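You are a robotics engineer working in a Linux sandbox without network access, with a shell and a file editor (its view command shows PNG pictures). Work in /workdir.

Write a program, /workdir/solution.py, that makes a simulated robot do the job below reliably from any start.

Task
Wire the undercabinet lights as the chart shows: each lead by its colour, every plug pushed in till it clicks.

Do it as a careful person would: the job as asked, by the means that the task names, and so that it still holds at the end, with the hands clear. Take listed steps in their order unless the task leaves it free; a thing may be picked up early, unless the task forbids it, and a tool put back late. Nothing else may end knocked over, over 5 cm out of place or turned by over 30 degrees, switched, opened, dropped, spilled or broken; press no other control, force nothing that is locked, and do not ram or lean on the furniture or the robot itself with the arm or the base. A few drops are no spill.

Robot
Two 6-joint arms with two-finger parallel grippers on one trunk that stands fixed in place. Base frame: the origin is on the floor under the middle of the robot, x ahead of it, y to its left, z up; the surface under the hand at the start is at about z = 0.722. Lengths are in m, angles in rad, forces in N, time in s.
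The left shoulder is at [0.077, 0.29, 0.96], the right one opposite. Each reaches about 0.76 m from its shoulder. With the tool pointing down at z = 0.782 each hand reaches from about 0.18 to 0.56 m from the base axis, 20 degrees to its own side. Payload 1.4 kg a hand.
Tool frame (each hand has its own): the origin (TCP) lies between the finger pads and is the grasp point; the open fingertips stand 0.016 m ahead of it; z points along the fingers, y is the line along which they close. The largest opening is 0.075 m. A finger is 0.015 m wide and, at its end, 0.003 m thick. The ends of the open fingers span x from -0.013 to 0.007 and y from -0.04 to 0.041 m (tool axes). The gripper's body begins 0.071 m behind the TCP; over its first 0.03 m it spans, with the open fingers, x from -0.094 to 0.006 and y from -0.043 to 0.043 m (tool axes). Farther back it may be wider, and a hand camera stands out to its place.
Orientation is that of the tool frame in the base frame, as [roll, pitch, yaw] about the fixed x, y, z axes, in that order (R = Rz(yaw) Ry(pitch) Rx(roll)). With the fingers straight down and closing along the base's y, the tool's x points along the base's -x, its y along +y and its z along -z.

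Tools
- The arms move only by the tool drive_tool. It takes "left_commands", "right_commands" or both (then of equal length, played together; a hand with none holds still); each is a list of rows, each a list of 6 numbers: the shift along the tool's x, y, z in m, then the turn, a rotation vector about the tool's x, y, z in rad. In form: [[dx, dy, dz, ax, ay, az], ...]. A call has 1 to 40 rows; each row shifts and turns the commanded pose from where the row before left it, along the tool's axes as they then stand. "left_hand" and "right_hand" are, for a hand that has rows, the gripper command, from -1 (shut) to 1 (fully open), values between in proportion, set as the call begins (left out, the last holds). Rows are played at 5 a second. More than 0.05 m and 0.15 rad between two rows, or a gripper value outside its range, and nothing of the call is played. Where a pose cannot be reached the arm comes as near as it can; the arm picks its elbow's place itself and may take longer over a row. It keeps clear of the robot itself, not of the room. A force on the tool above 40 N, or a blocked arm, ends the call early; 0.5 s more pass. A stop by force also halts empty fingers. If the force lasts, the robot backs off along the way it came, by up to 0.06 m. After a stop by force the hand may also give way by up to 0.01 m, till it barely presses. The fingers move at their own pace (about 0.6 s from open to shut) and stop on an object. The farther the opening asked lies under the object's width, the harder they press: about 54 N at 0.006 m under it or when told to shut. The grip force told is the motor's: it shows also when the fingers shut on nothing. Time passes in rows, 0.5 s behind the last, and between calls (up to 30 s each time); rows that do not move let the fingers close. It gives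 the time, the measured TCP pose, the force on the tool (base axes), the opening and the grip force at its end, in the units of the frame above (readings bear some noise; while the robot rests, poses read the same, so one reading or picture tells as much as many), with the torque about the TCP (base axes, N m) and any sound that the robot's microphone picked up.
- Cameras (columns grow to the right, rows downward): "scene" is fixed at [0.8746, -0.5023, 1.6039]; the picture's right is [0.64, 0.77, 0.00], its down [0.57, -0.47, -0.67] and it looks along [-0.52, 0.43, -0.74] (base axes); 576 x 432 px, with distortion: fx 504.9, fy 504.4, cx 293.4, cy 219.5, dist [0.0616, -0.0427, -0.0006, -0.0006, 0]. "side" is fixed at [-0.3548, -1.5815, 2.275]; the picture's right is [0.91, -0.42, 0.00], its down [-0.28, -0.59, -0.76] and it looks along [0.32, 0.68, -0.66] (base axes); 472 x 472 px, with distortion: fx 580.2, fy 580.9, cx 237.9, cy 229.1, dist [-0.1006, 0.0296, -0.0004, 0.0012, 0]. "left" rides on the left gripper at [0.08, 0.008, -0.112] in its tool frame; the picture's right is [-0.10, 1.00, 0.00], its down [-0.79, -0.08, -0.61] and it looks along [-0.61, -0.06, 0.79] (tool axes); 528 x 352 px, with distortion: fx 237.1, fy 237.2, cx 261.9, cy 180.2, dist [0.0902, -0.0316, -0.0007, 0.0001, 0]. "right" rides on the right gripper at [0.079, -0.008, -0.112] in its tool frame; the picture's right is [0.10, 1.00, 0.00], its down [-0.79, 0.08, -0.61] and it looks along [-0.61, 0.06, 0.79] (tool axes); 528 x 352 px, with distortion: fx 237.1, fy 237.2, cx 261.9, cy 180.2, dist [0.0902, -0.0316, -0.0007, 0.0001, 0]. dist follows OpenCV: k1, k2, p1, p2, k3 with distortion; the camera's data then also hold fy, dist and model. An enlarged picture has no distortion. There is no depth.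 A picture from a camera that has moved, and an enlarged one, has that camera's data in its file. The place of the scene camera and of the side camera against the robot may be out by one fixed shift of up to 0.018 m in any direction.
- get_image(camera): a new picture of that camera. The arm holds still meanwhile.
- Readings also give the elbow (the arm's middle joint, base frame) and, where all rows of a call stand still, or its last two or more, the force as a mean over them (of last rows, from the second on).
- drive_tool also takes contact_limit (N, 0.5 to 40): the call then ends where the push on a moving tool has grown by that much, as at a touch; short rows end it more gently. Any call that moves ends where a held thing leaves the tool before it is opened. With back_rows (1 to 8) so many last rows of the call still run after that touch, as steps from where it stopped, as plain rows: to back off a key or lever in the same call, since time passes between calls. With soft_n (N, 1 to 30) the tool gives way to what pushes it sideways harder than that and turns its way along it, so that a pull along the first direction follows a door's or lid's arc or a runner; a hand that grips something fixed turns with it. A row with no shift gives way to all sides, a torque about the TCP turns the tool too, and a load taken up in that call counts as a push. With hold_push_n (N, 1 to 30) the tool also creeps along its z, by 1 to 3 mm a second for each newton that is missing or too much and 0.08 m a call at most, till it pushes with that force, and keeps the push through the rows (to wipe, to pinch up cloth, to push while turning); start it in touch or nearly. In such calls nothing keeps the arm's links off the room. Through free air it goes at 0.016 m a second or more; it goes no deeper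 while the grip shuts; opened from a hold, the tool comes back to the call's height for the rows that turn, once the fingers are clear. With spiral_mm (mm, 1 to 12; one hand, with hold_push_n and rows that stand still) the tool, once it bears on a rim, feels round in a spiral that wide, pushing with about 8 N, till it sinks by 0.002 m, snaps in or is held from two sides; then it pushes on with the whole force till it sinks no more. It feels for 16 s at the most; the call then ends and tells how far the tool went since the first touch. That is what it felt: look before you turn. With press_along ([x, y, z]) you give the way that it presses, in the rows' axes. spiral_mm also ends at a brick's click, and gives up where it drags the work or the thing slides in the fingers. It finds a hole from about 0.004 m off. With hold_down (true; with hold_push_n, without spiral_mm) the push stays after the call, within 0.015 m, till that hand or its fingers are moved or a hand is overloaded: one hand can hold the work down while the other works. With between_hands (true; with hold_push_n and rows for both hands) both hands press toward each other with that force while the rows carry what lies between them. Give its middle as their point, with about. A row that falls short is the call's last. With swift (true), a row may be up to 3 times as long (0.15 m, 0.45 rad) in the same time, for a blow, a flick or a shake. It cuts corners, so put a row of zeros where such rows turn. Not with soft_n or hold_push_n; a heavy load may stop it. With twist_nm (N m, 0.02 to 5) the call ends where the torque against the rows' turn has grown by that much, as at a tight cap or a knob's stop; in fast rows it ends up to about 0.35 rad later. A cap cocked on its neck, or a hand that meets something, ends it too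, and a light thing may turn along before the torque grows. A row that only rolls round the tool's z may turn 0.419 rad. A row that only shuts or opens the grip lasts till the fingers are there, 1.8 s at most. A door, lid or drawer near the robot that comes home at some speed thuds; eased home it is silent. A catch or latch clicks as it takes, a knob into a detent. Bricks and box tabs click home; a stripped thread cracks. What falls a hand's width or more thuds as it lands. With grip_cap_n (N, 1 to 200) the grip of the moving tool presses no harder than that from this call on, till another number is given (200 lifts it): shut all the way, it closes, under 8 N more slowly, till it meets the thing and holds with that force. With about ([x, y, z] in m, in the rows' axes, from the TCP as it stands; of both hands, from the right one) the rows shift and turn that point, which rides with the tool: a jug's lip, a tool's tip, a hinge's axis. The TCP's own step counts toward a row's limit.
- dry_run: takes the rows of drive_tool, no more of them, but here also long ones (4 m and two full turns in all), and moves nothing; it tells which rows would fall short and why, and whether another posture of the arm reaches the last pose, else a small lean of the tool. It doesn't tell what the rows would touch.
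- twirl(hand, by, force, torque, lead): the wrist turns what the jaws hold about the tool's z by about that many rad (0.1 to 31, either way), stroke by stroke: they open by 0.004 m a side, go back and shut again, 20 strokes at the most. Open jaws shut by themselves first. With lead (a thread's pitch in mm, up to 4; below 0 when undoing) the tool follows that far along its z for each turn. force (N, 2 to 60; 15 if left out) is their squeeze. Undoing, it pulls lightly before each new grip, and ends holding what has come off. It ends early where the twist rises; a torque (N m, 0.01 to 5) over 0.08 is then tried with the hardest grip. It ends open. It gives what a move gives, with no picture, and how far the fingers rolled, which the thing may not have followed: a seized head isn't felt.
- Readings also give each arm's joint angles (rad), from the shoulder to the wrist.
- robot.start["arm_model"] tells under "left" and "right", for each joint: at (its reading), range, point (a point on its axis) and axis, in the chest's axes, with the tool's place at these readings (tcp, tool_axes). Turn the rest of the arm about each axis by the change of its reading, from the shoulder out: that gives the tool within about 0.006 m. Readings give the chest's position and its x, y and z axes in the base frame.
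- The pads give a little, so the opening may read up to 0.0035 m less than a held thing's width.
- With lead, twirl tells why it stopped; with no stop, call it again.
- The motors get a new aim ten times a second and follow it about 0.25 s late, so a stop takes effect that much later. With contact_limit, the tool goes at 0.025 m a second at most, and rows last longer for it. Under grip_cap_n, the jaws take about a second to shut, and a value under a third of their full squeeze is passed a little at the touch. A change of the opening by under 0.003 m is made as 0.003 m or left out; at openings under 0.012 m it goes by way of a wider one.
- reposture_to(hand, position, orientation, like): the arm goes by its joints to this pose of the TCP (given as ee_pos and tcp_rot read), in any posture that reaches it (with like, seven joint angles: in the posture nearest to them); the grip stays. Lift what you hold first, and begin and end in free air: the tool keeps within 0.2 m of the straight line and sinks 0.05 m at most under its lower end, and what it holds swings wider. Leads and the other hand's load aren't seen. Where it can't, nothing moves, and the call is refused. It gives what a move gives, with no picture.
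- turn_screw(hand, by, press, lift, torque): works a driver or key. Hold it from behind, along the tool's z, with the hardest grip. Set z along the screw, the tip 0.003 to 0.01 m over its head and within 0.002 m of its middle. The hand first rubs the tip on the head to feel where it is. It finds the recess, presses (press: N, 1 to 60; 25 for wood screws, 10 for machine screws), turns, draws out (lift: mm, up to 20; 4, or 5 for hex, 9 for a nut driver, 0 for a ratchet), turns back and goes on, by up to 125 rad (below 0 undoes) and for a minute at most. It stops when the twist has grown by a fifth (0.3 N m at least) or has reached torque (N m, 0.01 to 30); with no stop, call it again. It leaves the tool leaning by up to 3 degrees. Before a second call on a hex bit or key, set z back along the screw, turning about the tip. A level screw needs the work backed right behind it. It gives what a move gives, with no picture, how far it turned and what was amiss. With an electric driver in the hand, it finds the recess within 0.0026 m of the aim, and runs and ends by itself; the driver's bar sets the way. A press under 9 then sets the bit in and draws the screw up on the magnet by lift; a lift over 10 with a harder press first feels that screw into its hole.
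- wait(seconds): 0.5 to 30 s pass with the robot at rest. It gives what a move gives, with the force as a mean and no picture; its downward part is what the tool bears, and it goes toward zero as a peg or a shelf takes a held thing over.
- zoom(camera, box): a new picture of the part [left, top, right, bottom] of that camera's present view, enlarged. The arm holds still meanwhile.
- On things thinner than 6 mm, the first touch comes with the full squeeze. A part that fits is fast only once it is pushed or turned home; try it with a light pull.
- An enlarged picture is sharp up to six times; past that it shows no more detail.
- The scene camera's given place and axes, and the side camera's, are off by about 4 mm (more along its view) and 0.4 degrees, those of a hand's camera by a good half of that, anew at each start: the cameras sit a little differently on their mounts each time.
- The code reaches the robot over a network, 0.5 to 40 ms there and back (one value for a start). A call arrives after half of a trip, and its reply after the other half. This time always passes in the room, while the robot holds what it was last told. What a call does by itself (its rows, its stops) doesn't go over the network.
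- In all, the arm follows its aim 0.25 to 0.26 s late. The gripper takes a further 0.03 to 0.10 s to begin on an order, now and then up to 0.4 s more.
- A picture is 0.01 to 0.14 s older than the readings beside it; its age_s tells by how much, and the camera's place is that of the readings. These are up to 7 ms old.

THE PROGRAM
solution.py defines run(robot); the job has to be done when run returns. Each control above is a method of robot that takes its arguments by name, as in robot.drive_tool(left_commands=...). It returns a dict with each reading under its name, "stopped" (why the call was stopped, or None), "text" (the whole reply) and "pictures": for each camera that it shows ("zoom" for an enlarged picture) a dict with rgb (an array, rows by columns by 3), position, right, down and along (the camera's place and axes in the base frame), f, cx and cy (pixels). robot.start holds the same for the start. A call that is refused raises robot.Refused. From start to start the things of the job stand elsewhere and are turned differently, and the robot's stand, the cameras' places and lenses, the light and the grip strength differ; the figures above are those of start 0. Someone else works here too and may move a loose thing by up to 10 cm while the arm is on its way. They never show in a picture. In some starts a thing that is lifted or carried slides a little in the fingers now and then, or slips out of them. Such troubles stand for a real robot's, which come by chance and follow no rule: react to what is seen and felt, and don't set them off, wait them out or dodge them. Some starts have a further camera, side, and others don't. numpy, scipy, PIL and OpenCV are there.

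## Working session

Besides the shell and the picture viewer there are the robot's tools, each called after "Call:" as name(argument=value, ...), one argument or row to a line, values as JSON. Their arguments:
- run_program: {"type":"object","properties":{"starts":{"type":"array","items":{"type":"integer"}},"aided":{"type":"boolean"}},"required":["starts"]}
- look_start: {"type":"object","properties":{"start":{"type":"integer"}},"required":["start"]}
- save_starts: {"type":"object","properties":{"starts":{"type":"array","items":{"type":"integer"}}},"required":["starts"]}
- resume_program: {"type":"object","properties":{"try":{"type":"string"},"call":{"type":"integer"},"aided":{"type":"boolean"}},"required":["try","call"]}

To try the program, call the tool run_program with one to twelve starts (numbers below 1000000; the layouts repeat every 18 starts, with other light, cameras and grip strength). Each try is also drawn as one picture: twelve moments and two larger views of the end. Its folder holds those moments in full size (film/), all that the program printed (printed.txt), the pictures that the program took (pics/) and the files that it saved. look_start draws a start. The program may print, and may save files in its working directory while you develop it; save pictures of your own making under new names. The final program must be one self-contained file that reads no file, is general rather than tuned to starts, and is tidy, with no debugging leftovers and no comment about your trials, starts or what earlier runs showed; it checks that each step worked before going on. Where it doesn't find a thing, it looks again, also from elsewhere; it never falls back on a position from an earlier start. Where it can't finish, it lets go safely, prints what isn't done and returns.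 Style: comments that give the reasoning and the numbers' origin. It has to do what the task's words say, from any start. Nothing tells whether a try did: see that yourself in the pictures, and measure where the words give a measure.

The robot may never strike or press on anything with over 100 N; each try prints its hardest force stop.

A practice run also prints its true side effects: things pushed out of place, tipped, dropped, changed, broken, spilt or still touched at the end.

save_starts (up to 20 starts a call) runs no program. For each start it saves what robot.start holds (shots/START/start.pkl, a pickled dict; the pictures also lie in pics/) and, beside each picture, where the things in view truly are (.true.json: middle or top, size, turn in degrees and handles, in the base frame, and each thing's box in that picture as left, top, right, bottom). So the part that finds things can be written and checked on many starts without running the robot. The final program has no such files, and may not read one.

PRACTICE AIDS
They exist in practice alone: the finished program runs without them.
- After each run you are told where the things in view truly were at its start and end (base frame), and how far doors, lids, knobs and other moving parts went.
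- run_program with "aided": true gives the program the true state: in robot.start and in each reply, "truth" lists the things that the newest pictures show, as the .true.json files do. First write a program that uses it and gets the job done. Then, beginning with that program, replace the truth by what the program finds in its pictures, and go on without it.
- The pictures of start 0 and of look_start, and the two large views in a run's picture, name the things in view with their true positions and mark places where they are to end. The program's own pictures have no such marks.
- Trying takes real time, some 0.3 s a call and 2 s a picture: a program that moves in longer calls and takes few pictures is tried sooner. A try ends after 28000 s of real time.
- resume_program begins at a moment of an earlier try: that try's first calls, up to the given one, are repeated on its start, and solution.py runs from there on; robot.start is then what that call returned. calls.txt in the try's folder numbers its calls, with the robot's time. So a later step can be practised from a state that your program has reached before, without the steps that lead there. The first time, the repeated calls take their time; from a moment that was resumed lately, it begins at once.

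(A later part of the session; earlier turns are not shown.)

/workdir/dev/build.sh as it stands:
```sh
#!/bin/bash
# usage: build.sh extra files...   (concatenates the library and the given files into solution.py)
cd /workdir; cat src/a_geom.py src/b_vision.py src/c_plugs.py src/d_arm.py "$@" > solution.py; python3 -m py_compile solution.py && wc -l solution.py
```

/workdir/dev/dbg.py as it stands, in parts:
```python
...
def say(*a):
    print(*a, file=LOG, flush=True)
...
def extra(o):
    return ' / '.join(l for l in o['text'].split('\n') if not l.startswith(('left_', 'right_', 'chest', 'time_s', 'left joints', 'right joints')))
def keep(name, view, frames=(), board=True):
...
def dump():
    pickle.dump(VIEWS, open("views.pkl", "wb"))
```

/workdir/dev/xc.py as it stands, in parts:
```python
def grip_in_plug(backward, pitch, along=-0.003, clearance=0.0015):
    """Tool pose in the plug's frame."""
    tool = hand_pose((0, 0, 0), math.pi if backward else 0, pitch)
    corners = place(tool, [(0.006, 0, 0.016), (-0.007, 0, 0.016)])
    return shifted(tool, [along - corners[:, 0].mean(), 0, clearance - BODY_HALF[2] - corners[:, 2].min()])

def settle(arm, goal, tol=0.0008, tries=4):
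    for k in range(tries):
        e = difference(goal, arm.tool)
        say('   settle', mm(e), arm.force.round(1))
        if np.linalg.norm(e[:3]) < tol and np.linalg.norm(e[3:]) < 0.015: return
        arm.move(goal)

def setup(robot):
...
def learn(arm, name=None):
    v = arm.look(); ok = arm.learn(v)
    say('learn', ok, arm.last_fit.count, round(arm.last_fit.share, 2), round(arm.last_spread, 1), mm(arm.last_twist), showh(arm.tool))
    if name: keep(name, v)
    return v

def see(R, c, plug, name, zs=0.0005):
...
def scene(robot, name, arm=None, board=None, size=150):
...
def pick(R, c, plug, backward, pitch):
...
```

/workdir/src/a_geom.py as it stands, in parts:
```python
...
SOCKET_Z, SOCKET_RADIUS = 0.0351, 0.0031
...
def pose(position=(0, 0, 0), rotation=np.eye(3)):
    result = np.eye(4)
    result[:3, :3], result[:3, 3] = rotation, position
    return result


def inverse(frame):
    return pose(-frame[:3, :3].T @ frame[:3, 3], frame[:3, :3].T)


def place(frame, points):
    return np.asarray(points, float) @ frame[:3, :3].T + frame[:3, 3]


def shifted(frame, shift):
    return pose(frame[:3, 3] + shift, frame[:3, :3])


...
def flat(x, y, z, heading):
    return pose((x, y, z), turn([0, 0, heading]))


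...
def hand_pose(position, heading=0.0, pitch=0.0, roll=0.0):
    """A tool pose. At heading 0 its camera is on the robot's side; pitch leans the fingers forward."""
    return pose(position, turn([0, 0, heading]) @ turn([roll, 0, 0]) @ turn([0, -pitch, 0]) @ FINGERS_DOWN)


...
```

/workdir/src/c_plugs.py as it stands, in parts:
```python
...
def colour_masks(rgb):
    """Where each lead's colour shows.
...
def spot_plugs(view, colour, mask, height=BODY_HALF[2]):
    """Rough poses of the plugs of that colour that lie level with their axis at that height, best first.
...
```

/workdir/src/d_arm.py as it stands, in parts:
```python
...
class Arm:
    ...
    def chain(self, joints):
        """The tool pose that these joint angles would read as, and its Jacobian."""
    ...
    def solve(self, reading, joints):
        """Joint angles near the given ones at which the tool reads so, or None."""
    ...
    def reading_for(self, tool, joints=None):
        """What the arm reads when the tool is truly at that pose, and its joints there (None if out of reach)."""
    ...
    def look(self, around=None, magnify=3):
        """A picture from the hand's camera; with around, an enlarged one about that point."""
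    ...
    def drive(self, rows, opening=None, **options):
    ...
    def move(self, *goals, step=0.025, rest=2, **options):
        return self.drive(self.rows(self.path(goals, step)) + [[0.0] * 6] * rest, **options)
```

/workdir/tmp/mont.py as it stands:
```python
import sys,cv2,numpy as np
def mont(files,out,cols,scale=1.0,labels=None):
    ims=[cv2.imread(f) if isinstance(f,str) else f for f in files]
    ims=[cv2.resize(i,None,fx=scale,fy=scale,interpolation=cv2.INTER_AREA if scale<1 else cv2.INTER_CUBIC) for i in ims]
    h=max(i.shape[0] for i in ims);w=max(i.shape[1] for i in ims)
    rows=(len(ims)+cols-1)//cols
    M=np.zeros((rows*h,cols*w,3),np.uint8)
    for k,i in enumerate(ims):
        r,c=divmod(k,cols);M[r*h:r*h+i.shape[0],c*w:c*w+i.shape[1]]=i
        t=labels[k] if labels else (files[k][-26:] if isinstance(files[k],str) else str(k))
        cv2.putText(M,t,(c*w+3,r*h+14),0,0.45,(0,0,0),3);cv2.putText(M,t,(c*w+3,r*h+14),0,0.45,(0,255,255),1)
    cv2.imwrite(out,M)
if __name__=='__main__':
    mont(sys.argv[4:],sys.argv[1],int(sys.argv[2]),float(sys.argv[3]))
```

```bash
cd /workdir/runs/008_start0 && cat log.txt | cut -c1-220; ls *.jpg | tr '\n' ' '; python3 ../../tmp/mont.py ../../tmp/m1.png 3 0.7 v006*.jpg v007*.jpg v008*.jpg v009*.jpg v010*.jpg v011*.jpg s_a.jpg s_b.jpg s_c.jpg
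```

```text
[424.6  -1.8 722.   -0.3   0.    0. ]
mount [  80.4   -7.7 -113.    84.4    0.   -37.8] [  76.9   -5.6 -109.8   84.4    0.   -37.8]
learn True 556 0.92 64.7 [-7.6  4.5  1.6  1.8 -2.9 -2.2] [-129.6  -92.6  221.9   -1.1    3.4    2.4]
learn True 201 0.89 9.9 [-0.5 -2.9  1.5 -0.2 -0.1 -0. ] [-132.4 -254.9  141.6   44.7   10.1   -0.4]
learn True 293 0.97 4.8 [-0.9 -0.7  0.3  0.1 -0.3  0. ] [-101.5  -97.8  134.1  -38.8    5.7    1.7]
learn True 420 0.94 4.9 [-2.8  0.6 -0.9 -0.  -0.   0.1] [ -75.5 -120.9   96.9   -0.9   24.7   -0.3]
learn True 131 0.88 7.0 [-0.5  0.3  0.8  0.5 -0.2 -0.3] [-133.9 -329.6  161.7   -0.6  -15.7    0.7]
green 1.13 [-172.  -262.     7.  -157.5    0.     0. ] [ 251.3 -263.   729.  -157.8    0.     0. ]
green 1.09 [-156.  -300.     7.  -157.5    0.     0. ] [ 267.1 -301.   729.  -157.8    0.     0. ]
yellow 1.26 [-206. -450.    7.  165.    0.    0.] [ 216.4 -450.8  729.   164.7    0.     0. ]
yellow 1.21 [-194. -410.    7.  165.    0.    0.] [ 228.6 -410.8  729.   164.7    0.     0. ]
yellow [1.37, 1.34] [-192.  -410.     7.   157.5    0.     0. ] [-191.2 -410.1    3.5  161.3   -0.2   -1.6] 92 0.88 [0.1 0.1 1.2 0.8 1.2 0.4]
yellow [1.4, 1.4] [-194. -408.    7.  165.    0.    0.] [-194.  -404.     3.2  161.4   -0.2   -0.3] 77 0.77 [0.1 0.7 0.7 1.6 1.2 1.2]
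yellow [1.25] [-202.  -450.     7.   157.5    0.     0. ] [-203.4 -449.7    3.7  161.2    0.2   -0.3] 74 0.83 [0.7 0.1 0.9 1.  1.3 0.4]
green [1.36, 1.32] [-170.  -260.     7.  -157.5    0.     0. ] [-168.8 -260.1    3.3 -158.1    0.2   -0.5] 101 0.97 [0.1 0.1 1.1 0.9 1.  0.3]
green [1.31, 1.24] [-170.  -260.     7.  -157.5    0.     0. ] [-170.9 -255.1    1.6 -158.7    0.5   -0.5] 75 0.75 [0.2 0.7 0.8 1.6 1.3 1.2]
green [1.25, 1.24] [-170.  -260.     7.  -157.5    0.     0. ] [-168.  -263.2    1.3 -157.8    0.4    1.3] 79 0.8 [0.6 0.3 0.7 1.3 1.2 0.8]
green [1.37, 1.24] [-170.  -260.     7.  -157.5    0.     0. ] [-168.7 -259.6    6.9 -158.    -0.3    0.1] 59 0.57 [0.1 0.1 0.5 1.  1.3 0.3]
   settle [ 2.8  2.  -2.2  0.5 -0.8  0.1] [-0.3  0.2  3. ]
   settle [ 0.3  1.1  0.2  0.3  0.1 -0.1] [-0.   0.1  2.4]
   settle [ 0.1  0.8 -0.7  0.1  0.  -0.2] [-2.8 -1.   2.8]
closed 0.0132 54.1 [-0.4    -0.0019  3.8   ] [-0.  -1.   0.7 -0.1 -0.1  0.2] 
   settle [-0.2 -1.1 -2.8  0.2  0.4 -0.2] [ 0.2 -0.6  2.5]
   settle [ 0.4 -0.6  0.5 -0.1 -0.1  0.1] [ 0.  -0.9  2. ]
green [1.29] [-120.  -152.     7.   142.5    0.     0. ] [-120.3 -152.2    6.9  141.7    0.2    0.3] 41 0.4 [0.2 0.2 0.5 1.6 1.6 0.6]
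green [1.31] [-124.  -150.     7.   142.5    0.     0. ] [-125.1 -149.6    6.9  142.8    0.    -0.1] 50 0.53 [0.6 0.5 0.5 1.3 1.6 0.5]
   settle [-17.5   9.2 -24.5   1.3   1.    8.4] [-0.2  0.1  1.9]
   settle [-14.8   7.8 -23.    1.3   0.8   7.7] [ 0.8 -0.9  3.1]
   settle [-13.    5.9 -21.    1.2   0.8   7.3] [-0.2 -1.4  3.2]
   settle [-11.1   3.7 -18.8   1.2   0.7   6.8] [-0.1 -0.3  2.4]
   settle [ -8.2   0.6 -30.7   1.3   0.5   6.1] [-2.9 -2.2  1.2]
   settle [ -7.8  -1.2 -28.    1.1   0.7   5.8] [-0.8 -0.1  2.7]
   settle [ -5.7  -2.1 -25.2   1.1   0.8   5.5] [ 0.2 -1.4  2.7]
   settle [ -4.5  -3.6 -23.3   1.1   0.8   5.1] [-1.  -1.1  2.4]
closed 0.0 41.1 [ 0.3063 -1.2985  2.    ] [ 4.4  5.  21.1 -1.1 -0.8 -4.8] 
learn True 399 0.91 3.8 [-0.7 -0.8 -0.4 -0.1 -0.1 -0. ] [-82.1 -72.3  69.7  -3.9  24.6   1.2]
   settle [ 1.2 -3.3 -2.  -0.9  0.2 -0.9] [-3.8 -3.8  0.8]
   settle [ 0.1  0.1  0.4  0.2  0.  -0. ] [-3.8 -4.1  0.8]
learn True 362 0.89 2.3 [-0.5  0.7 -0.  -0.  -0.1  0. ] [-49.6 -77.3  68.8  -6.   25.2  -0.1]
   settle [-1.3  1.7 -1.1  0.4  0.7  1.2] [-4.3 -2.9  0.9]
   settle [ 0.6  0.2 -0.8  0.1  0.   0. ] [-2.1 -1.   1.9]
   settle [ 0.9  0.6  0.7  0.2 -0.2 -0. ] [-2.4 -1.6  1.5]
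   settle [-0.1  0.7  0.7  0.  -0.3  0. ] [-4.3 -3.2  1.8]
learn True 360 0.9 1.7 [-0.3  0.7  0.1 -0.  -0.1  0.1] [-38.5 -74.8  69.1  -4.9  24.9   0.5]
   settle [-0.4 -0.8 -1.4 -0.2  0.5  0.1] [-3.8 -2.3  2.3]
   settle [-0.5 -0.3 -0.   0.1  0.1  0.2] [-1.1 -0.4 -0.2]
push 3 [-24.8 -69.1  34.3  -0.1  -0.1  -0. ] [-4.5 -3.2  0.9] 
push 6 [-21.2 -68.9  34.   -0.1  -0.3  -0. ] [-4.9 -3.4  0.6] 
push 9 [-17.7 -68.7  34.6  -0.   -0.2   0.1] [-4.6 -2.8  1.2] 
push 12 [-14.9 -68.7  33.7  -0.   -0.2   0.1] [-4.9 -3.8  1.7] 
push 15 [-11.9 -68.5  33.4  -0.   -0.2   0.1] [-4.9 -3.4  2.5] 
push 18 [ -8.7 -67.7  34.2  -0.2  -0.4   0.1] [-5.3 -3.7  1.2] 
push 21 [ -5.8 -67.9  33.5  -0.2  -0.4   0. ] [-4.8 -2.9  1.4] 
push 24 [ -3.1 -68.3  33.2  -0.1  -0.1  -0.1] [-4.9 -3.   1.7] 
push 27 [ -3.  -68.6  33.2  -0.    0.4  -0.1] [-5.4 -2.7  2. ] 
push 30 [ -3.2 -68.4  32.    0.2   1.1  -0.3] [-7.  -3.2  2.7] 
push 33 [ -3.  -68.8  31.3   0.4   1.8  -0.1] [-8.5 -3.   3.3] 
push 36 [ -3.1 -68.8  31.    0.5   2.3  -0.3] [-9.1 -4.1  4.3] 
push 39 [ -3.1 -69.4  30.4   0.6   3.   -0.2] [-11.4  -2.2   5. ] 
push 42 [ -3.2 -69.4  30.5   0.8   3.6  -0.2] [-10.4  -2.8   5.9] 
learn True 351 0.95 2.4 [-1.7  0.5 -0.4 -0.   0.   0.2] [-13.6 -75.5  63.3  -3.8  20.8  -0.3]
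[ -4.9 -68.9  30.1   1.    3.7  -0.3]
opened [ -7.3 -82.8  29.7   1.1   4.4  -3.2] [-9.8 -5.2  9.4] 
s_a.jpg s_b.jpg s_c.jpg v000_dimyellow.jpg v001_dimyellow.jpg v002_dimyellow.jpg v003_dimgreen.jpg v004_dimgreen.jpg v005_dimgreen.jpg v006_hover.jpg v007_held.jpg v008_held.jpg v009_dropped.jpg v010_hover.jpg v011_held.jpg v012_ins.jpg v013_held.jpg v014_ins.jpg v015_held.jpg v016_ins.jpg v017_held.jpg v018_pushed.jpg v019_held.jpg v020_done.jpg 
```

View /workdir/tmp/m1.png

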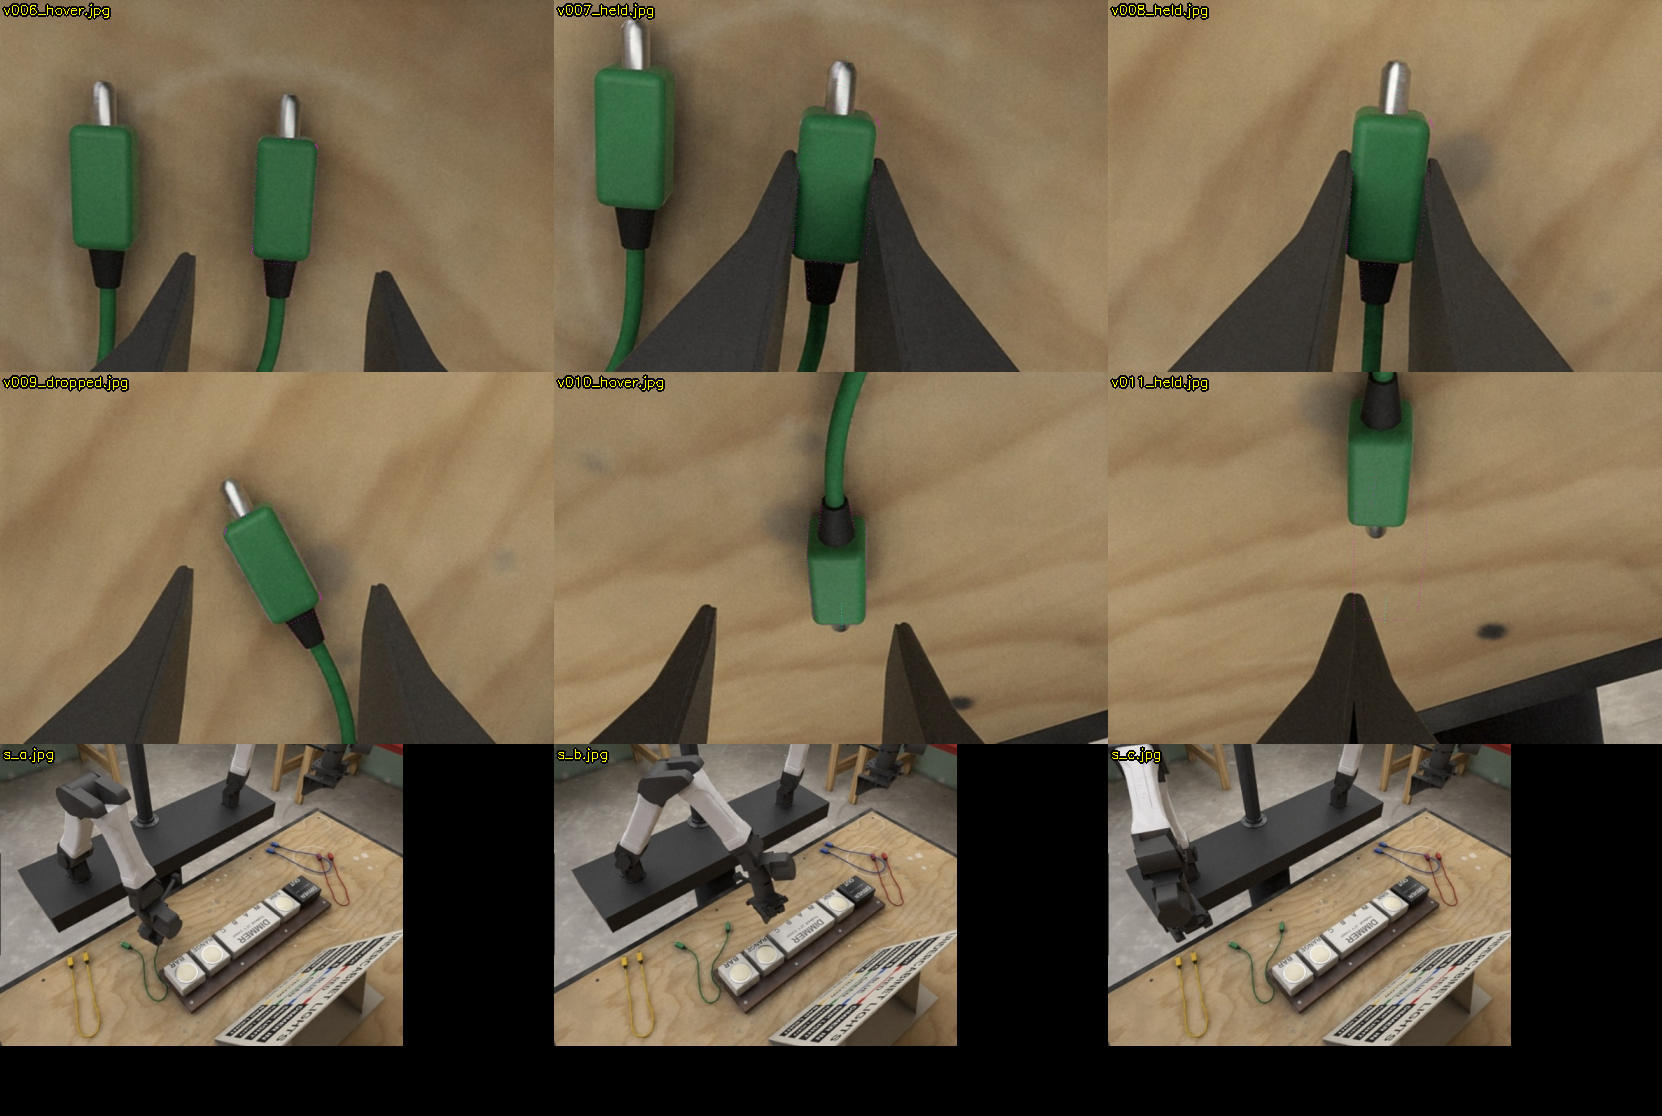

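```bash
cd /workdir && cat > tmp/lib.py <<'E'
import pickle,time,sys,glob
for f in ('a_geom','b_vision','c_plugs','d_arm'): exec(open(f'/workdir/src/{f}.py').read())
np.set_printoptions(precision=4,suppress=True,linewidth=200)
class Fake:
    def __init__(s,n): s.start=pickle.load(open(f'/workdir/shots/{n}/start.pkl','rb'))
def show(T): return np.round(np.r_[T[:3, 3] * 1e3, np.degrees(Rotation.from_matrix(T[:3, :3]).as_euler("ZYX"))], 1)
def mm(t): return np.round(np.r_[t[:3] * 1e3, np.degrees(t[3:])], 1)
E
cat > tmp/t3.py <<'E'
exec(open('tmp/lib.py').read())
A=Arm(Fake(0),'right',flat(0,0,0.722,0))
print(A.limits.T,A.zero,A.points,A.axes,sep='\n')
for pitch in (-0.3,0,0.26,0.44,0.6):
  print('pitch',round(math.degrees(pitch)))
  for r in (0.2,0.25,0.3,0.35,0.4,0.45,0.5,0.55):
    p=np.array([0.06+r,-0.3,0.015]);out=[]
    q=None
    for h in range(0,150,10):
        _,q=A.reading_for(hand_pose(p,math.radians(h),pitch),q)
        if q is None: out.append('  x ');continue
        m=np.minimum(q-A.limits[:,0],A.limits[:,1]-q);out.append('%3d%s'%(math.degrees(m.min()),'abcdef'[m.argmin()]))
    print(' r',r,' '.join(out))
E
python3 tmp/t3.py; sed -n 60,66p runs/008_start0/calls.txt | cut -c1-300
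```

```text
[[-2.5831 -1.5359  0.0349 -1.5359  0.0349 -2.0595]
 [ 3.0194  2.0595  3.0543  1.5359  3.1067  2.0595]]
[0.5257 0.2511 1.4687 1.4151 1.5628 0.5163]
[[ 0.0601 -0.3     0.1972]
 [ 0.0774 -0.2899  0.2381]
 [ 0.1341 -0.2571  0.4938]
 [ 0.3514 -0.1311  0.5168]
 [ 0.3861 -0.1111  0.443 ]
 [ 0.3519 -0.1305  0.4075]]
[[ 0.      0.      1.    ]
 [-0.5016  0.8651  0.    ]
 [-0.5016  0.8651  0.    ]
 [-0.5016  0.8651  0.    ]
 [-0.8651 -0.5016 -0.0066]
 [ 0.0016  0.0103 -0.9999]]
pitch -17
 r 0.2  50c  50c  49c  47c  45c  43c  40c  36c  33c  28c  24c  20c  15c  10c   1f
 r 0.25  45d  45d  46d  48d  50d  53d  52c  48c  44c  40c  35c  29f  18f   7f  -5f
 r 0.3  37d  37d  38d  40d  42d  45d  49d  53d  54f  45f  35f  25f  14f   3f  -8f
 r 0.35  27d  27d  28d  30d  33d  37d  41d  46d  51d  43f  33f  22f  11f   0f -11f
 r 0.4  13d  13d  15d  18d  22d  26d  31d  37d  43d  41f  31f  20f   9f  -1f -13f
 r 0.45   x    x    x    x    x    8d  17d  25d  32d  39f  29f  19f   8f  -3f -14f
 r 0.5   x    x    x    x    x    x    x    x   14d  26d  28f  17f   7f  -4f -15f
 r 0.55   x    x    x    x    x    x    x    x    x    x    x   16f   6f  -5f -16f
pitch 0
 r 0.2  32c  32c  32c  31c  30c  29c  28c  26c  25c  23c  21c  19c  10f   0f -12f
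 r 0.25  45c  45c  44c  44c  43c  41c  40c  38c  37c  35c  28f  18f   7f  -3f -14f
 r 0.3  59c  58c  58c  57c  56c  55c  53c  51c  46f  36f  26f  16f   5f  -4f -15f
 r 0.35  53d  54d  54d  54d  55d  56d  57d  54f  44f  35f  25f  15f   4f  -5f -16f
 r 0.4  45d  45d  45d  46d  46d  47d  48d  50d  44f  34f  24f  14f   3f  -6f -17f
 r 0.45  33d  33d  34d  35d  36d  37d  38d  40d  41d  33f  23f  13f   3f  -7f -18f
 r 0.5   x    x    x    x   14d  19d  22d  25d  28d  31d  23f  12f   2f  -7f -18f
 r 0.55   x    x    x    x    x    x    x    x    x    x    x    x    2f  -8f -18f
pitch 15
 r 0.2  17c  17c  17c  18c  18c  19c  19c  20c  21c  22c  17f   7f  -2f -12f -22f
 r 0.25  29c  29c  29c  30c  30c  31c  31c  32c  33c  27f  17f   7f  -2f -12f -22f
 r 0.3  42c  42c  42c  42c  43c  43c  44c  45c  38f  27f  17f   7f  -2f -12f -22f
 r 0.35  55c  55c  55c  56c  56c  57c  58c  48f  38f  27f  17f   7f  -2f -12f -22f
 r 0.4  69c  70d  69d  67d  66d  63d  58f  48f  38f  27f  17f   7f  -2f -12f -22f
 r 0.45  62d  61d  60d  59d  57d  55d  52d  48f  38f  27f  17f   7f  -2f -12f -22f
 r 0.5  51d  51d  50d  48d  46d  44d  41d  38d  34d  27f  17f   7f  -2f -12f -22f
 r 0.55  28c  27c  26c  23c  18c   x    x    x    x    x    x    x    x    x    x 
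pitch 25
 r 0.2   7c   7c   8c   9c  11c  13c  16c  18c  21c  18f   7f  -2f -11f -20f -29f
 r 0.25  19c  19c  20c  21c  23c  25c  27c  30c  31f  20f   9f   0f -10f -19f -28f
 r 0.3  31c  31c  32c  33c  35c  37c  39c  42c  32f  21f  10f   0f  -9f -19f -28f
 r 0.35  43c  43c  44c  45c  47c  50c  52c  44f  33f  22f  11f   1f  -8f -18f -27f
 r 0.4  57c  57c  58c  59c  61c  63c  56f  45f  34f  23f  12f   1f  -8f -18f -27f
 r 0.45  72c  72c  72b  72b  71e  66d  56f  45f  34f  23f  12f   2f  -7f -17f -27f
 r 0.5  64b  64b  64b  63b  62b  57d  51d  44d  35f  24f  13f   2f  -7f   x    x 
 r 0.55  54b  53b  53b  52b  50b  44d  36d  26d   x    x    x    x    x    x    x 
pitch 34
 r 0.2  -1c   0c   0c   3c   6c  10c  14c  18c  20f   8f  -1f -11f -19f -27f -35f
 r 0.25  10c  10c  12c  14c  17c  20c  24c  29c  24f  12f   1f  -8f -17f -26f -33f
 r 0.3  22c  22c  23c  25c  28c  32c  36c  38f  26f  14f   3f  -6f -16f -24f -32f
 r 0.35  34c  34c  35c  37c  40c  44c  48c  40f  28f  16f   5f  -5f -14f -23f -32f
 r 0.4  47c  47c  48c  50c  53c  57c  54f  42f  30f  18f   6f  -4f -13f -23f -31f
 r 0.45  60c  61c  62c  64c  64e  60e  55f  43f  31f  19f   7f  -3f -13f -22f -31f
 r 0.5  69b  69b  68b  67b  64e  60e  56f  44f  32f  20f   8f   x    x    x    x 
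 r 0.55  60b  60b  59b  58b  56b  53b  47d  34d   x    x    x    x    x    x    x 
60 84.4 s get_image
61 85.6 s drive_tool
62 85.6 s zoom
63 87.0 s drive_tool
64 87.0 s get_image
65 88.2 s drive_tool
66 89.3 s drive_tool
```

```bash
cd /workdir && cat > dev/x3.py <<'E'

def run(robot):
  DATA = []
  try:
    L, R, board, v = setup(robot)
    masks = colour_masks(v.rgb)
    plug = max((f for s, f in spot_plugs(v, 'green', masks['green'])), key=lambda f: f[1, 3])
    G = grip_in_plug(True, -0.3, 0)
    R.move(plug @ G @ pose((0, 0, -0.045)), opening=0.034)
    plug = see(R, 'green', plug, 'hover')
    def touch(G, plug):
        R.move(shifted(plug @ G, [0, 0, 0.016]), step=0.015)
        R.move(shifted(plug @ G, [0, 0, 0.004]), step=0.006)
        for k in range(12):
            step = list(map(float, R.tool[:3, :3].T @ [0, 0, -0.0012])) + [0.0] * 3
            R.drive([step, [0.0] * 6, [0.0] * 6])
            say('down', k, np.round(place(R.tool, [(0.006, 0, 0.016), (-0.007, 0, 0.016)])[:, 2] * 1e3, 1), R.force.round(1))
        R.drive([list(map(float, R.tool[:3, :3].T @ [0, 0, 0.01])) + [0.0] * 3] * 3)
    touch(G, plug)
    held = pick(R, 'green', plug, True, -0.3)
    R.move(shifted(R.tool, [0, 0, 0.02]))
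    goal = flat(-0.11, -0.10, 0.007, 1.66)
    R.move(shifted(goal @ pose((-0.06, 0, 0)) @ inverse(held), [0, 0, 0.012]), shifted(goal @ inverse(held), [0, 0, 0.008]))
    R.move(goal @ inverse(held), step=0.008); settle(R, goal @ inverse(held), 0.0012)
    R.drive([[0.0] * 6] * 4, opening=0.034)
    R.move(shifted(R.tool, [0, 0, 0.05]))
    plug = see(R, 'green', goal, 'dropped')
    G = grip_in_plug(False, 0.45)
    R.move(plug @ G @ pose((0, 0, -0.045)), opening=0.034)
    plug = see(R, 'green', plug, 'hover')
    touch(G, plug)
    held = pick(R, 'green', plug, False, 0.45)
    R.move(shifted(R.tool, [0, 0, 0.03]))
    v = R.look(place(R.tool, held[:3, 3])); keep('held', v, [R.tool @ held], False)
    for x in (-0.07, -0.04, -0.028):
        goal = flat(x, -0.069, SOCKET_Z, 0)
        R.move(goal @ inverse(held)); learn(R, 'ins'); settle(R, goal @ inverse(held))
        v = R.look(place(R.tool, held[:3, 3])); keep('held', v, [R.tool @ held], True)
    scene(robot, 'b')
    pickle.dump(dict(errors=R.errors, doubt=R.doubt, mount=R.mount, held=held, board=board), open('state.pkl', 'wb'))
    cmd = R.read.copy()
    def rec():
        DATA.append((cmd.copy(), R.read.copy(), R.joints.copy(), R.force.copy(), R.from_base[:3, :3] @ R.reply['right_wrist_torque']))
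    rec(); n = 0
    for k in range(18):
        step = list(map(float, cmd[:3, :3].T @ [0.0015, 0, 0])) + [0.0] * 3
        R.drive([step, step, [0.0] * 6, [0.0] * 6]); cmd = shifted(cmd, [0.003, 0, 0]); rec(); n += 1
        say('push', 3 * (k + 1), show(R.tool @ held), R.force.round(1), extra(R.reply))
        if 'click' in R.reply['text'] or R.reply['stopped']: break
    v = learn(R, 'pushed'); say(show(R.tool @ held))
    v = R.look(place(R.tool, held[:3, 3])); keep('held', v, [R.tool @ held], True)
    for k in range(max(0, n - 5)):
        step = list(map(float, cmd[:3, :3].T @ [-0.0015, 0, 0])) + [0.0] * 3
        R.drive([step, step, [0.0] * 6, [0.0] * 6]); cmd = shifted(cmd, [-0.003, 0, 0]); rec()
        say('relax', show(R.tool @ held), R.force.round(1), extra(R.reply))
    R.drive([[0.0] * 6] * 4, opening=0.03); say('opened', show(R.tool @ held), R.force.round(1), extra(R.reply))
    R.move(R.tool @ pose((0, 0, -0.05)))
    learn(R)
    v = R.look(np.array([-0.014, -0.069, SOCKET_Z])); keep('done', v, [flat(-0.014, -0.069, SOCKET_Z, 0)], True)
    R.move(hand_pose((-0.15, -0.4, 0.2)))
    scene(robot, 'c')
  finally:
    dump(); pickle.dump(DATA, open('data.pkl', 'wb'))
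E
dev/build.sh dev/dbg.py dev/xc.py dev/x3.py
```

```text
880 solution.py
```

Call:
run_program(
  starts=[0],
  aided=true,
)

```text
start 0: the program ran to its end; ended at 162 s after 127 calls; force stops 0; side effects: none; picture: runs/009_start0/film.png
truly, at the start (base frame, m): red lead middle [0.502, 0.394, 0.725]; red plug middle [0.41, 0.488, 0.729], turned -126.0 degrees; red plug middle [0.385, 0.454, 0.729], turned -126.0 degrees; blue lead middle [0.363, 0.403, 0.73]; blue plug middle [0.234, 0.381, 0.729], turned -70.0 degrees; blue plug middle [0.248, 0.341, 0.729], turned -70.0 degrees; green lead middle [0.39, -0.284, 0.725]; green plug middle [0.258, -0.258, 0.729], turned -68.0 degrees; green plug middle [0.274, -0.297, 0.729], turned -68.0 degrees; yellow lead middle [0.353, -0.467, 0.725]; yellow plug middle [0.237, -0.405, 0.729], turned -109.0 degrees; yellow plug middle [0.223, -0.445, 0.729], turned -109.0 degrees
truly, at the end (base frame, m): red lead middle [0.502, 0.394, 0.725]; red plug middle [0.41, 0.488, 0.729], turned -126.0 degrees; red plug middle [0.385, 0.454, 0.729], turned -126.0 degrees; blue lead middle [0.363, 0.403, 0.73]; blue plug middle [0.234, 0.381, 0.729], turned -70.0 degrees; blue plug middle [0.248, 0.341, 0.729], turned -70.0 degrees; green lead middle [0.324, -0.186, 0.727]; green plug middle [0.408, -0.067, 0.752], turned 92.0 degrees; green plug middle [0.189, -0.286, 0.729], turned -40.0 degrees; yellow lead middle [0.353, -0.467, 0.725]; yellow plug middle [0.237, -0.405, 0.729], turned -109.0 degrees; yellow plug middle [0.223, -0.445, 0.729], turned -109.0 degrees
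```

```bash
cd /workdir/runs/009_start0 && tail -n +8 log.txt | cut -c1-200; ls *.jpg | tr '\n' ' '; python3 ../../tmp/mont.py ../../tmp/m1.png 3 0.7 v005*.jpg v007*.jpg v010*.jpg v011*.jpg v013*.jpg v014*.jpg s_b.jpg s_c.jpg
```

```text
green [1.37, 1.06] [-170.  -260.     7.  -157.5    0.     0. ] [-169.8 -260.1    7.  -157.4   -0.1   -0.5] 47 0.46 [0.2 0.2 0.5 1.6 1.7 0.4]
down 0 [9.  5.2] [-1.8 -0.6  3.1]
down 1 [7.5 3.7] [-1.8  0.2  3.6]
down 2 [5.8 2. ] [-2.1 -0.8  2.1]
down 3 [5.4 1.6] [-0.9  0.1  3. ]
down 4 [ 3.7 -0.1] [-0.8  0.6  2.9]
down 5 [ 3.4 -0.4] [2.7 0.7 6.5]
down 6 [ 3.3 -0.5] [-1.3 -1.   8.2]
down 7 [ 3.2 -0.7] [0.8 1.4 9.4]
down 8 [ 3.  -0.9] [ 4.5  0.5 14.5]
down 9 [ 2.6 -1.4] [ 4.1  1.8 16.1]
down 10 [ 2.2 -1.8] [ 3.2  1.  18.3]
down 11 [ 2. -2.] [ 6.2  1.8 20. ]
green [1.34, 1.24] [-170.  -260.     7.  -157.5    0.     0. ] [-168.8 -259.3    6.9 -157.8    0.2   -1.4] 52 0.5 [0.1 0.1 0.5 1.3 1.4 0.5]
   settle [ 1.4  0.1 -3.2  0.2 -0.5 -0.4] [ 0.  -0.8  1.4]
   settle [-0.1  1.   0.4  0.2  0.   0.1] [-0.7 -0.7  2.6]
   settle [ 0.3 -0.1 -0.2  0.2 -0.1  0.2] [-2.9  0.2  3.3]
closed 0.0129 54.1 [3.3941 1.2165 3.9   ] [-0.5 -0.1  0.1 -0.1  0.1 -0.3] 
   settle [-0.4 -0.4 -0.8 -0.3  0.4  0.1] [-3.  -0.9  2. ]
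green [1.3] [-110.   -98.     7.   127.5    0.     0. ] [-109.2  -98.5    7.   123.6    0.1    0.6] 41 0.4 [0.1 0.2 0.5 1.6 1.6 0.5]
green [1.27] [-110.   -98.     7.   127.5    0.     0. ] [-110.2  -97.2    6.9  122.7   -0.1    0.6] 52 0.55 [0.5 0.7 0.5 1.6 1.5 0.5]
down 0 [ 4.8 10.4] [-1.7 -1.6  2.6]
down 1 [3.7 9.4] [-1.2 -1.4  2.8]
down 2 [1.7 7.3] [-0.2 -0.7  1.7]
down 3 [1.6 7.2] [-0.6 -1.8  2.7]
down 4 [0.5 6.1] [-0.7 -1.2  2.6]
down 5 [-0.2  5.4] [ 0.5 -1.1  8.3]
down 6 [-0.4  5.3] [-3.5 -3.4 10.4]
down 7 [-0.6  5.1] [-3.1 -3.8 13.8]
down 8 [-0.8  4.9] [ 0.6 -1.  15.6]
down 9 [-1.1  4.6] [-3.  -4.8 20.3]
down 10 [-1.2  4.5] [-0.2 -3.4 22.1]
down 11 [-1.5  4.2] [ 0.1 -4.1 25.4]
green [1.27] [-110.  -96.    7.  120.    0.    0.] [-110.6  -96.2    6.9  122.8   -0.     0.2] 42 0.44 [0.5 0.7 0.5 1.7 1.5 0.4]
   settle [ 0.7 -1.6 -3.9 -0.3 -0.  -0.8] [0.1 0.3 2.6]
   settle [-0.1 -0.7 -0.7 -0.2 -0.1 -0.2] [-0.2  0.5  2.6]
   settle [0.7 1.4 0.9 0.4 0.  0.1] [-2.  -2.   2.5]
   settle [0.7 0.7 0.9 0.4 0.  0.2] [-3.9 -1.7  1.4]
   settle [-0.3  1.9  0.9  0.4  0.1  0.4] [ 1.2  1.3 -0.4]
   settle [-1.9  0.2 -0.2  0.2  0.3  0.3] [-3.1 -0.7  1.4]
closed 0.0132 53.7 [-2.8975 -0.5141  1.6   ] [ 0.8  0.5 -0.1  0.1 -0.1  0. ] 
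learn True 352 0.89 4.0 [-0.2 -2.  -0.2 -0.1 -0.1 -0.1] [-80.1 -68.3  51.6   0.8  26.2   0.7]
   settle [-0.3 -1.6 -5.  -0.8  0.4 -0.8] [-3.9 -3.3  2.3]
   settle [-0.  -1.1 -0.7 -0.1 -0.2  0.1] [-3.4 -4.   1.5]
   settle [-0.3  0.3  0.5  0.  -0.3  0.2] [-0.2  0.7  0.7]
learn True 317 0.88 2.2 [-0.8  1.3 -0.1 -0.  -0.1  0.1] [-50.5 -70.5  48.   -0.6  26.7  -0.3]
   settle [ 0.   0.5 -1.5  0.2  0.8  0.7] [-5.1 -2.5  1. ]
   settle [-1.2  0.4  0.   0.3  0.1  0.2] [-3.5 -2.2  1.6]
   settle [-0.2  0.2  0.5 -0.1 -0.3 -0.3] [-1.1 -0.2  1.4]
learn True 299 0.88 1.7 [-0.2 -0.  -0.1 -0.  -0.  -0. ] [-39.8 -69.9  45.8   0.1  26.   -0. ]
   settle [ 1.4 -0.   0.8 -0.1  0.2 -0.1] [-4.  -3.1  0.8]
   settle [-0.2  0.2  0.3 -0.1  0.2 -0.1] [-3.7 -2.6  2.1]
push 3 [-25.4 -68.8  34.5   0.1  -0.3   0.1] [-4.9 -2.7  1.4] 
push 6 [-23.4 -69.2  35.    0.   -0.1   0. ] [-5.2 -2.5  1.9] 
push 9 [-22.1 -69.4  34.7   0.2   0.5  -0. ] [-6.2 -2.9  2.4] 
push 12 [-21.8 -69.6  34.4   0.3   1.1  -0.2] [-8.2 -3.4  3.7] 
push 15 [-21.5 -69.6  34.1   0.5   1.7  -0.2] [-9.5 -3.   6.6] 
push 18 [-21.2 -69.7  34.1   0.5   2.1  -0.1] [-9.3 -2.7  8. ] 
push 21 [-21.2 -69.9  34.6   0.7   2.8  -0.2] [-12.2  -2.7  10.1] 
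push 24 [-20.9 -70.   34.6   0.8   3.5  -0.5] [-13.7  -2.4  12.9] 
push 27 [-20.5 -70.4  34.5   1.1   4.1  -0.2] [-14.5  -1.9  14.9] 
push 30 [-20.3 -70.6  34.5   1.1   4.8  -0.3] [-15.7  -2.2  17.8] 
push 33 [-20.2 -70.7  34.6   1.3   5.6  -0.2] [-16.1  -2.2  20.6] 
push 36 [-20.  -70.7  33.1   1.5   6.3  -0.1] [-16.2  -0.9  17.5] 
push 39 [-19.8 -70.8  33.3   1.6   7.1   0. ] [-17.8  -0.2  18.8] 
push 42 [-19.8 -70.8  33.5   1.6   7.7  -0. ] [-18.6  -2.7  20.7] 
push 45 [-19.6 -70.8  31.9   1.9   8.4   0. ] [-17.8  -1.7  17.5] 
push 48 [-19.3 -70.8  32.    1.8   9.    0. ] [-19.1  -1.4  18.9] 
push 51 [-19.2 -70.9  32.1   1.8   9.5  -0. ] [-20.2  -0.7  19.6] 
push 54 [-19.2 -71.   30.7   2.2  10.    0.1] [-20.3  -0.6  18.2] 
learn True 287 0.91 2.7 [-3.9  1.4  0.6 -0.1  0.1  0.5] [-31.4 -70.8  44.4   2.7  15.7  -0.1]
[-23.1 -69.5  31.3   2.6  10.2   0. ]
relax [-23.5 -69.3  31.5   2.7  10.1   0. ] [-9.9  4.7 17.1] 
relax [-23.6 -69.5  31.2   2.9   9.7   0.3] [-9.2  4.5 16.1] 
relax [-23.7 -69.3  31.    2.9   9.    0.3] [-7.9  2.1 15.7] 
relax [-23.9 -69.3  30.5   2.9   8.4   0.2] [-8.5  1.8 16.2] 
relax [-24.  -69.2  30.4   2.9   7.6   0.1] [-6.3  2.9 13.8] 
relax [-23.8 -69.1  30.5   2.9   6.9   0.2] [-5.   1.9 10.4] 
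relax [-23.8 -69.1  30.6   2.8   6.3   0.1] [-3.7  3.   8.9] 
relax [-23.9 -69.   30.4   2.7   5.8   0. ] [-2.7  3.2  7.4] 
relax [-24.1 -68.9  30.    2.6   5.2  -0. ] [-2.7  3.6  6. ] 
relax [-24.1 -68.8  29.7   2.4   4.4  -0.1] [-0.5  3.5  4.8] 
relax [-24.1 -68.6  29.8   2.3   3.8  -0.1] [1.1 3.8 0.6] 
relax [-24.1 -68.4  29.7   2.    3.1  -0.2] [ 2.5  2.9 -0.9] 
relax [-24.3 -68.4  29.6   1.8   2.6   0. ] [ 3.5  4.1 -2.5] 
opened [-19.2 -69.9  30.9   1.4   1.4  -0.5] [ 1.6  1.3 -0.4] 
learn True 434 0.93 2.7 [ 2.4 -1.4 -1.1 -0.1 -0.1 -0.3] [-44.1 -69.6  87.3   1.1  25.2  -0. ]
s_b.jpg s_c.jpg v000_hover.jpg v001_hover.jpg v002_dropped.jpg v003_hover.jpg v004_hover.jpg v005_held.jpg v006_ins.jpg v007_held.jpg v008_ins.jpg v009_held.jpg v010_ins.jpg v011_held.jpg v012_pushed.jpg v013_held.jpg v014_done.jpg 
```

View /workdir/tmp/m1.png

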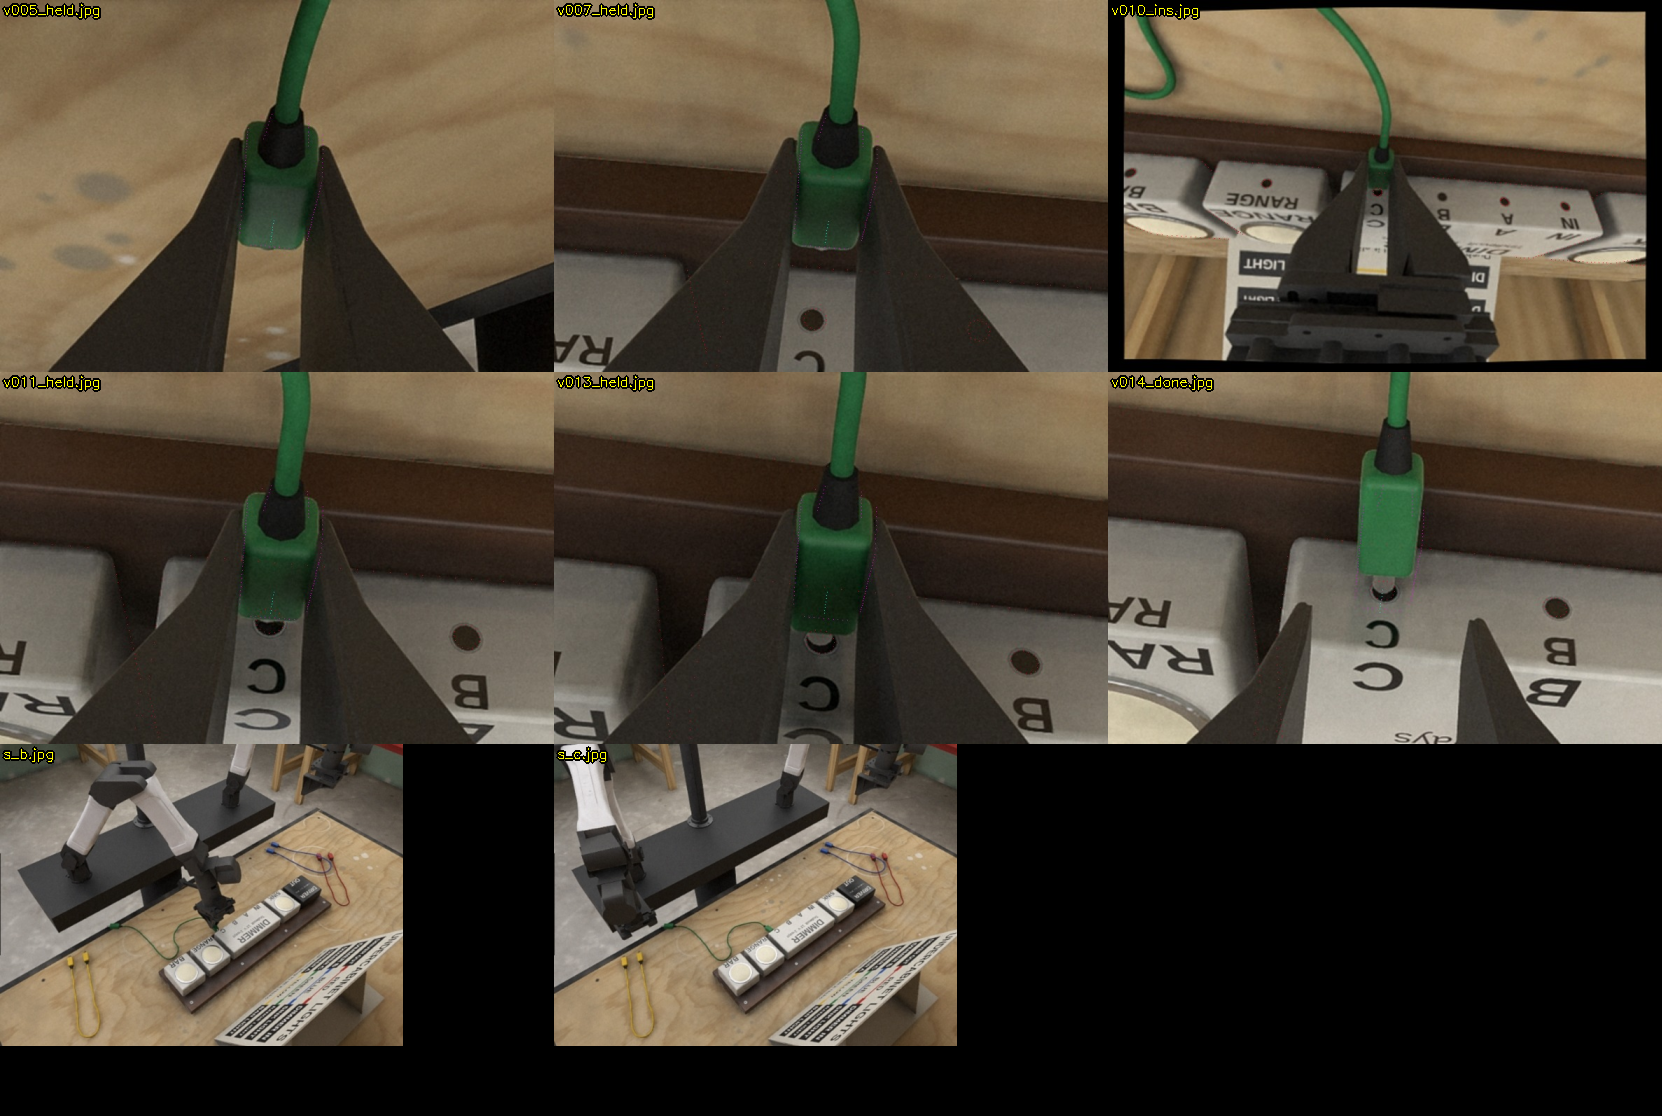

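```bash
cd /workdir && cat > tmp/t4.py <<'E'
exec(open('tmp/lib.py').read())
st=pickle.load(open('runs/009_start0/state.pkl','rb'));D=pickle.load(open('runs/009_start0/data.pkl','rb'))
A=Arm(Fake(0),'right',st['board'])
X=[];Y=[]
for cmd,read,q,F,M in D:
    qc=A.solve(cmd,q);qr=A.solve(read,q);J=A.chain(q)[1]
    X.append(qc-qr);Y.append(-J.T@np.r_[F,M])
X=np.array(X);Y=np.array(Y)
for x,y,d in list(zip(X,Y,D))[::2]: print(np.round(np.degrees(x),2),np.round(y,2),np.round(d[3],1),np.round(d[4],2))
for k in range(6):
    c=np.polyfit(X[:,k],Y[:,k],1);print(k,c,np.std(Y[:,k]-np.polyval(c,X[:,k])))
print(np.degrees(st['errors'][:12]),st['errors'][12:15]*1e3,np.degrees(st['errors'][15:21]))
E
python3 tmp/t4.py; grep -n "drive_tool" runs/009_start0/calls.txt | sed -n 68,74p; sed -n 84,92p runs/009_start0/calls.txt
```

```text
[0. 0. 0. 0. 0. 0.] [ 0.11  0.01 -1.28 -0.92 -0.1   0.03] [-3.7 -2.6  2.1] [ 0.03 -0.09 -0.07]
[-0.17  0.19 -0.26 -0.04 -0.07 -0.18] [-0.25 -0.29 -1.79 -1.21  0.03  0.04] [-5.2 -2.5  1.9] [ 0.   -0.1  -0.07]
[-0.26  0.14  0.02 -1.39  0.47 -0.2 ] [-0.64 -0.07 -2.47 -1.78  0.16  0.08] [-8.2 -3.4  3.7] [ 0.06 -0.19 -0.04]
[-0.35  0.45 -0.3  -2.21  1.21 -0.32] [-1.08  1.66 -1.55 -1.64  0.2   0.01] [-9.3 -2.7  8. ] [ 0.07 -0.37 -0.08]
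[-0.57  0.49  0.12 -4.1   1.66 -0.38] [-2.19  3.1  -1.62 -2.21  0.57 -0.04] [-13.7  -2.4  12.9] [ 0.13 -0.54 -0.09]
[-0.51  0.7  -0.01 -5.15  2.6  -0.29] [-2.68  4.8  -1.07 -2.46  0.64 -0.06] [-15.7  -2.2  17.8] [ 0.09 -0.69 -0.11]
[-0.49  0.64 -0.02 -6.21  3.64 -0.18] [-3.28  4.73 -1.06 -2.49  1.   -0.09] [-16.2  -0.9  17.5] [ 0.14 -0.65 -0.06]
[-0.56  0.77  0.05 -7.59  4.4  -0.37] [-3.16  5.53 -1.44 -3.16  0.94 -0.05] [-18.6  -2.7  20.7] [ 0.17 -0.77 -0.09]
[-0.64  0.64  0.06 -8.6   5.1  -0.39] [-3.76  4.86 -1.76 -3.21  1.25 -0.08] [-19.1  -1.4  18.9] [ 0.2  -0.75 -0.05]
[-0.76  0.76 -0.38 -9.18  5.72 -0.36] [-4.33  4.37 -2.25 -3.51  1.51 -0.08] [-20.3  -0.6  18.2] [ 0.15 -0.69 -0.02]
[-0.4   0.36  0.27 -8.76  5.84  0.22] [-3.7   5.68  1.77 -0.77  1.33 -0.14] [-9.2  4.5 16.1] [ 0.11 -0.43  0.1 ]
[-0.34  0.21  0.19 -7.39  5.24  0.54] [-2.57  5.58  1.51 -0.86  0.91 -0.08] [-8.5  1.8 16.2] [ 0.19 -0.44  0.06]
[-0.31  0.23 -0.07 -5.8   4.44  0.83] [-1.92  3.7   1.27 -0.34  0.69  0.02] [-5.   1.9 10.4] [ 0.14 -0.22  0.15]
[-0.2  -0.07  0.25 -4.91  3.78  0.98] [-1.8   3.    1.64  0.24  0.66 -0.08] [-2.7  3.2  7.4] [ 0.11 -0.17  0.1 ]
[-0.21 -0.32  0.24 -3.56  2.87  0.99] [-1.44  2.24  1.74  0.55  0.47 -0.02] [-0.5  3.5  4.8] [-0.01 -0.07  0.13]
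[-0.14 -0.55  0.32 -2.31  2.1   0.95] [-0.54  0.32  1.23  0.81  0.28 -0.02] [ 2.5  2.9 -0.9] [0.02 0.1  0.11]
0 [328.1694  -0.0552] 0.6112673869438304
1 [207.5576   2.076 ] 1.640993230245881
2 [346.1861  -0.5688] 1.1328044512212272
3 [10.0395 -0.5055] 1.2122717362212438
4 [12.4484  0.0114] 0.1566028396509371
5 [-0.5013 -0.0543] 0.06480901402509914
[ 0.035   0.5712 -0.4928 -3.4291  0.262   2.2273  0.     -0.1784 -1.6139 -3.0701  0.4158  0.0956] [-22.5655  -5.5707   1.3914] [ 0.0147 -0.7855 -0.0128 -0.1623 -0.0305 -0.0014]
86:86 113.4 s drive_tool
89:89 114.8 s drive_tool
90:90 116.1 s drive_tool
91:91 117.5 s drive_tool
92:92 118.8 s drive_tool
93:93 120.2 s drive_tool
94:94 121.5 s drive_tool
84 112.2 s drive_tool
85 112.2 s get_image
86 113.4 s drive_tool
87 113.4 s zoom
88 113.5 s get_image
89 114.8 s drive_tool
90 116.1 s drive_tool
91 117.5 s drive_tool
92 118.8 s drive_tool
```

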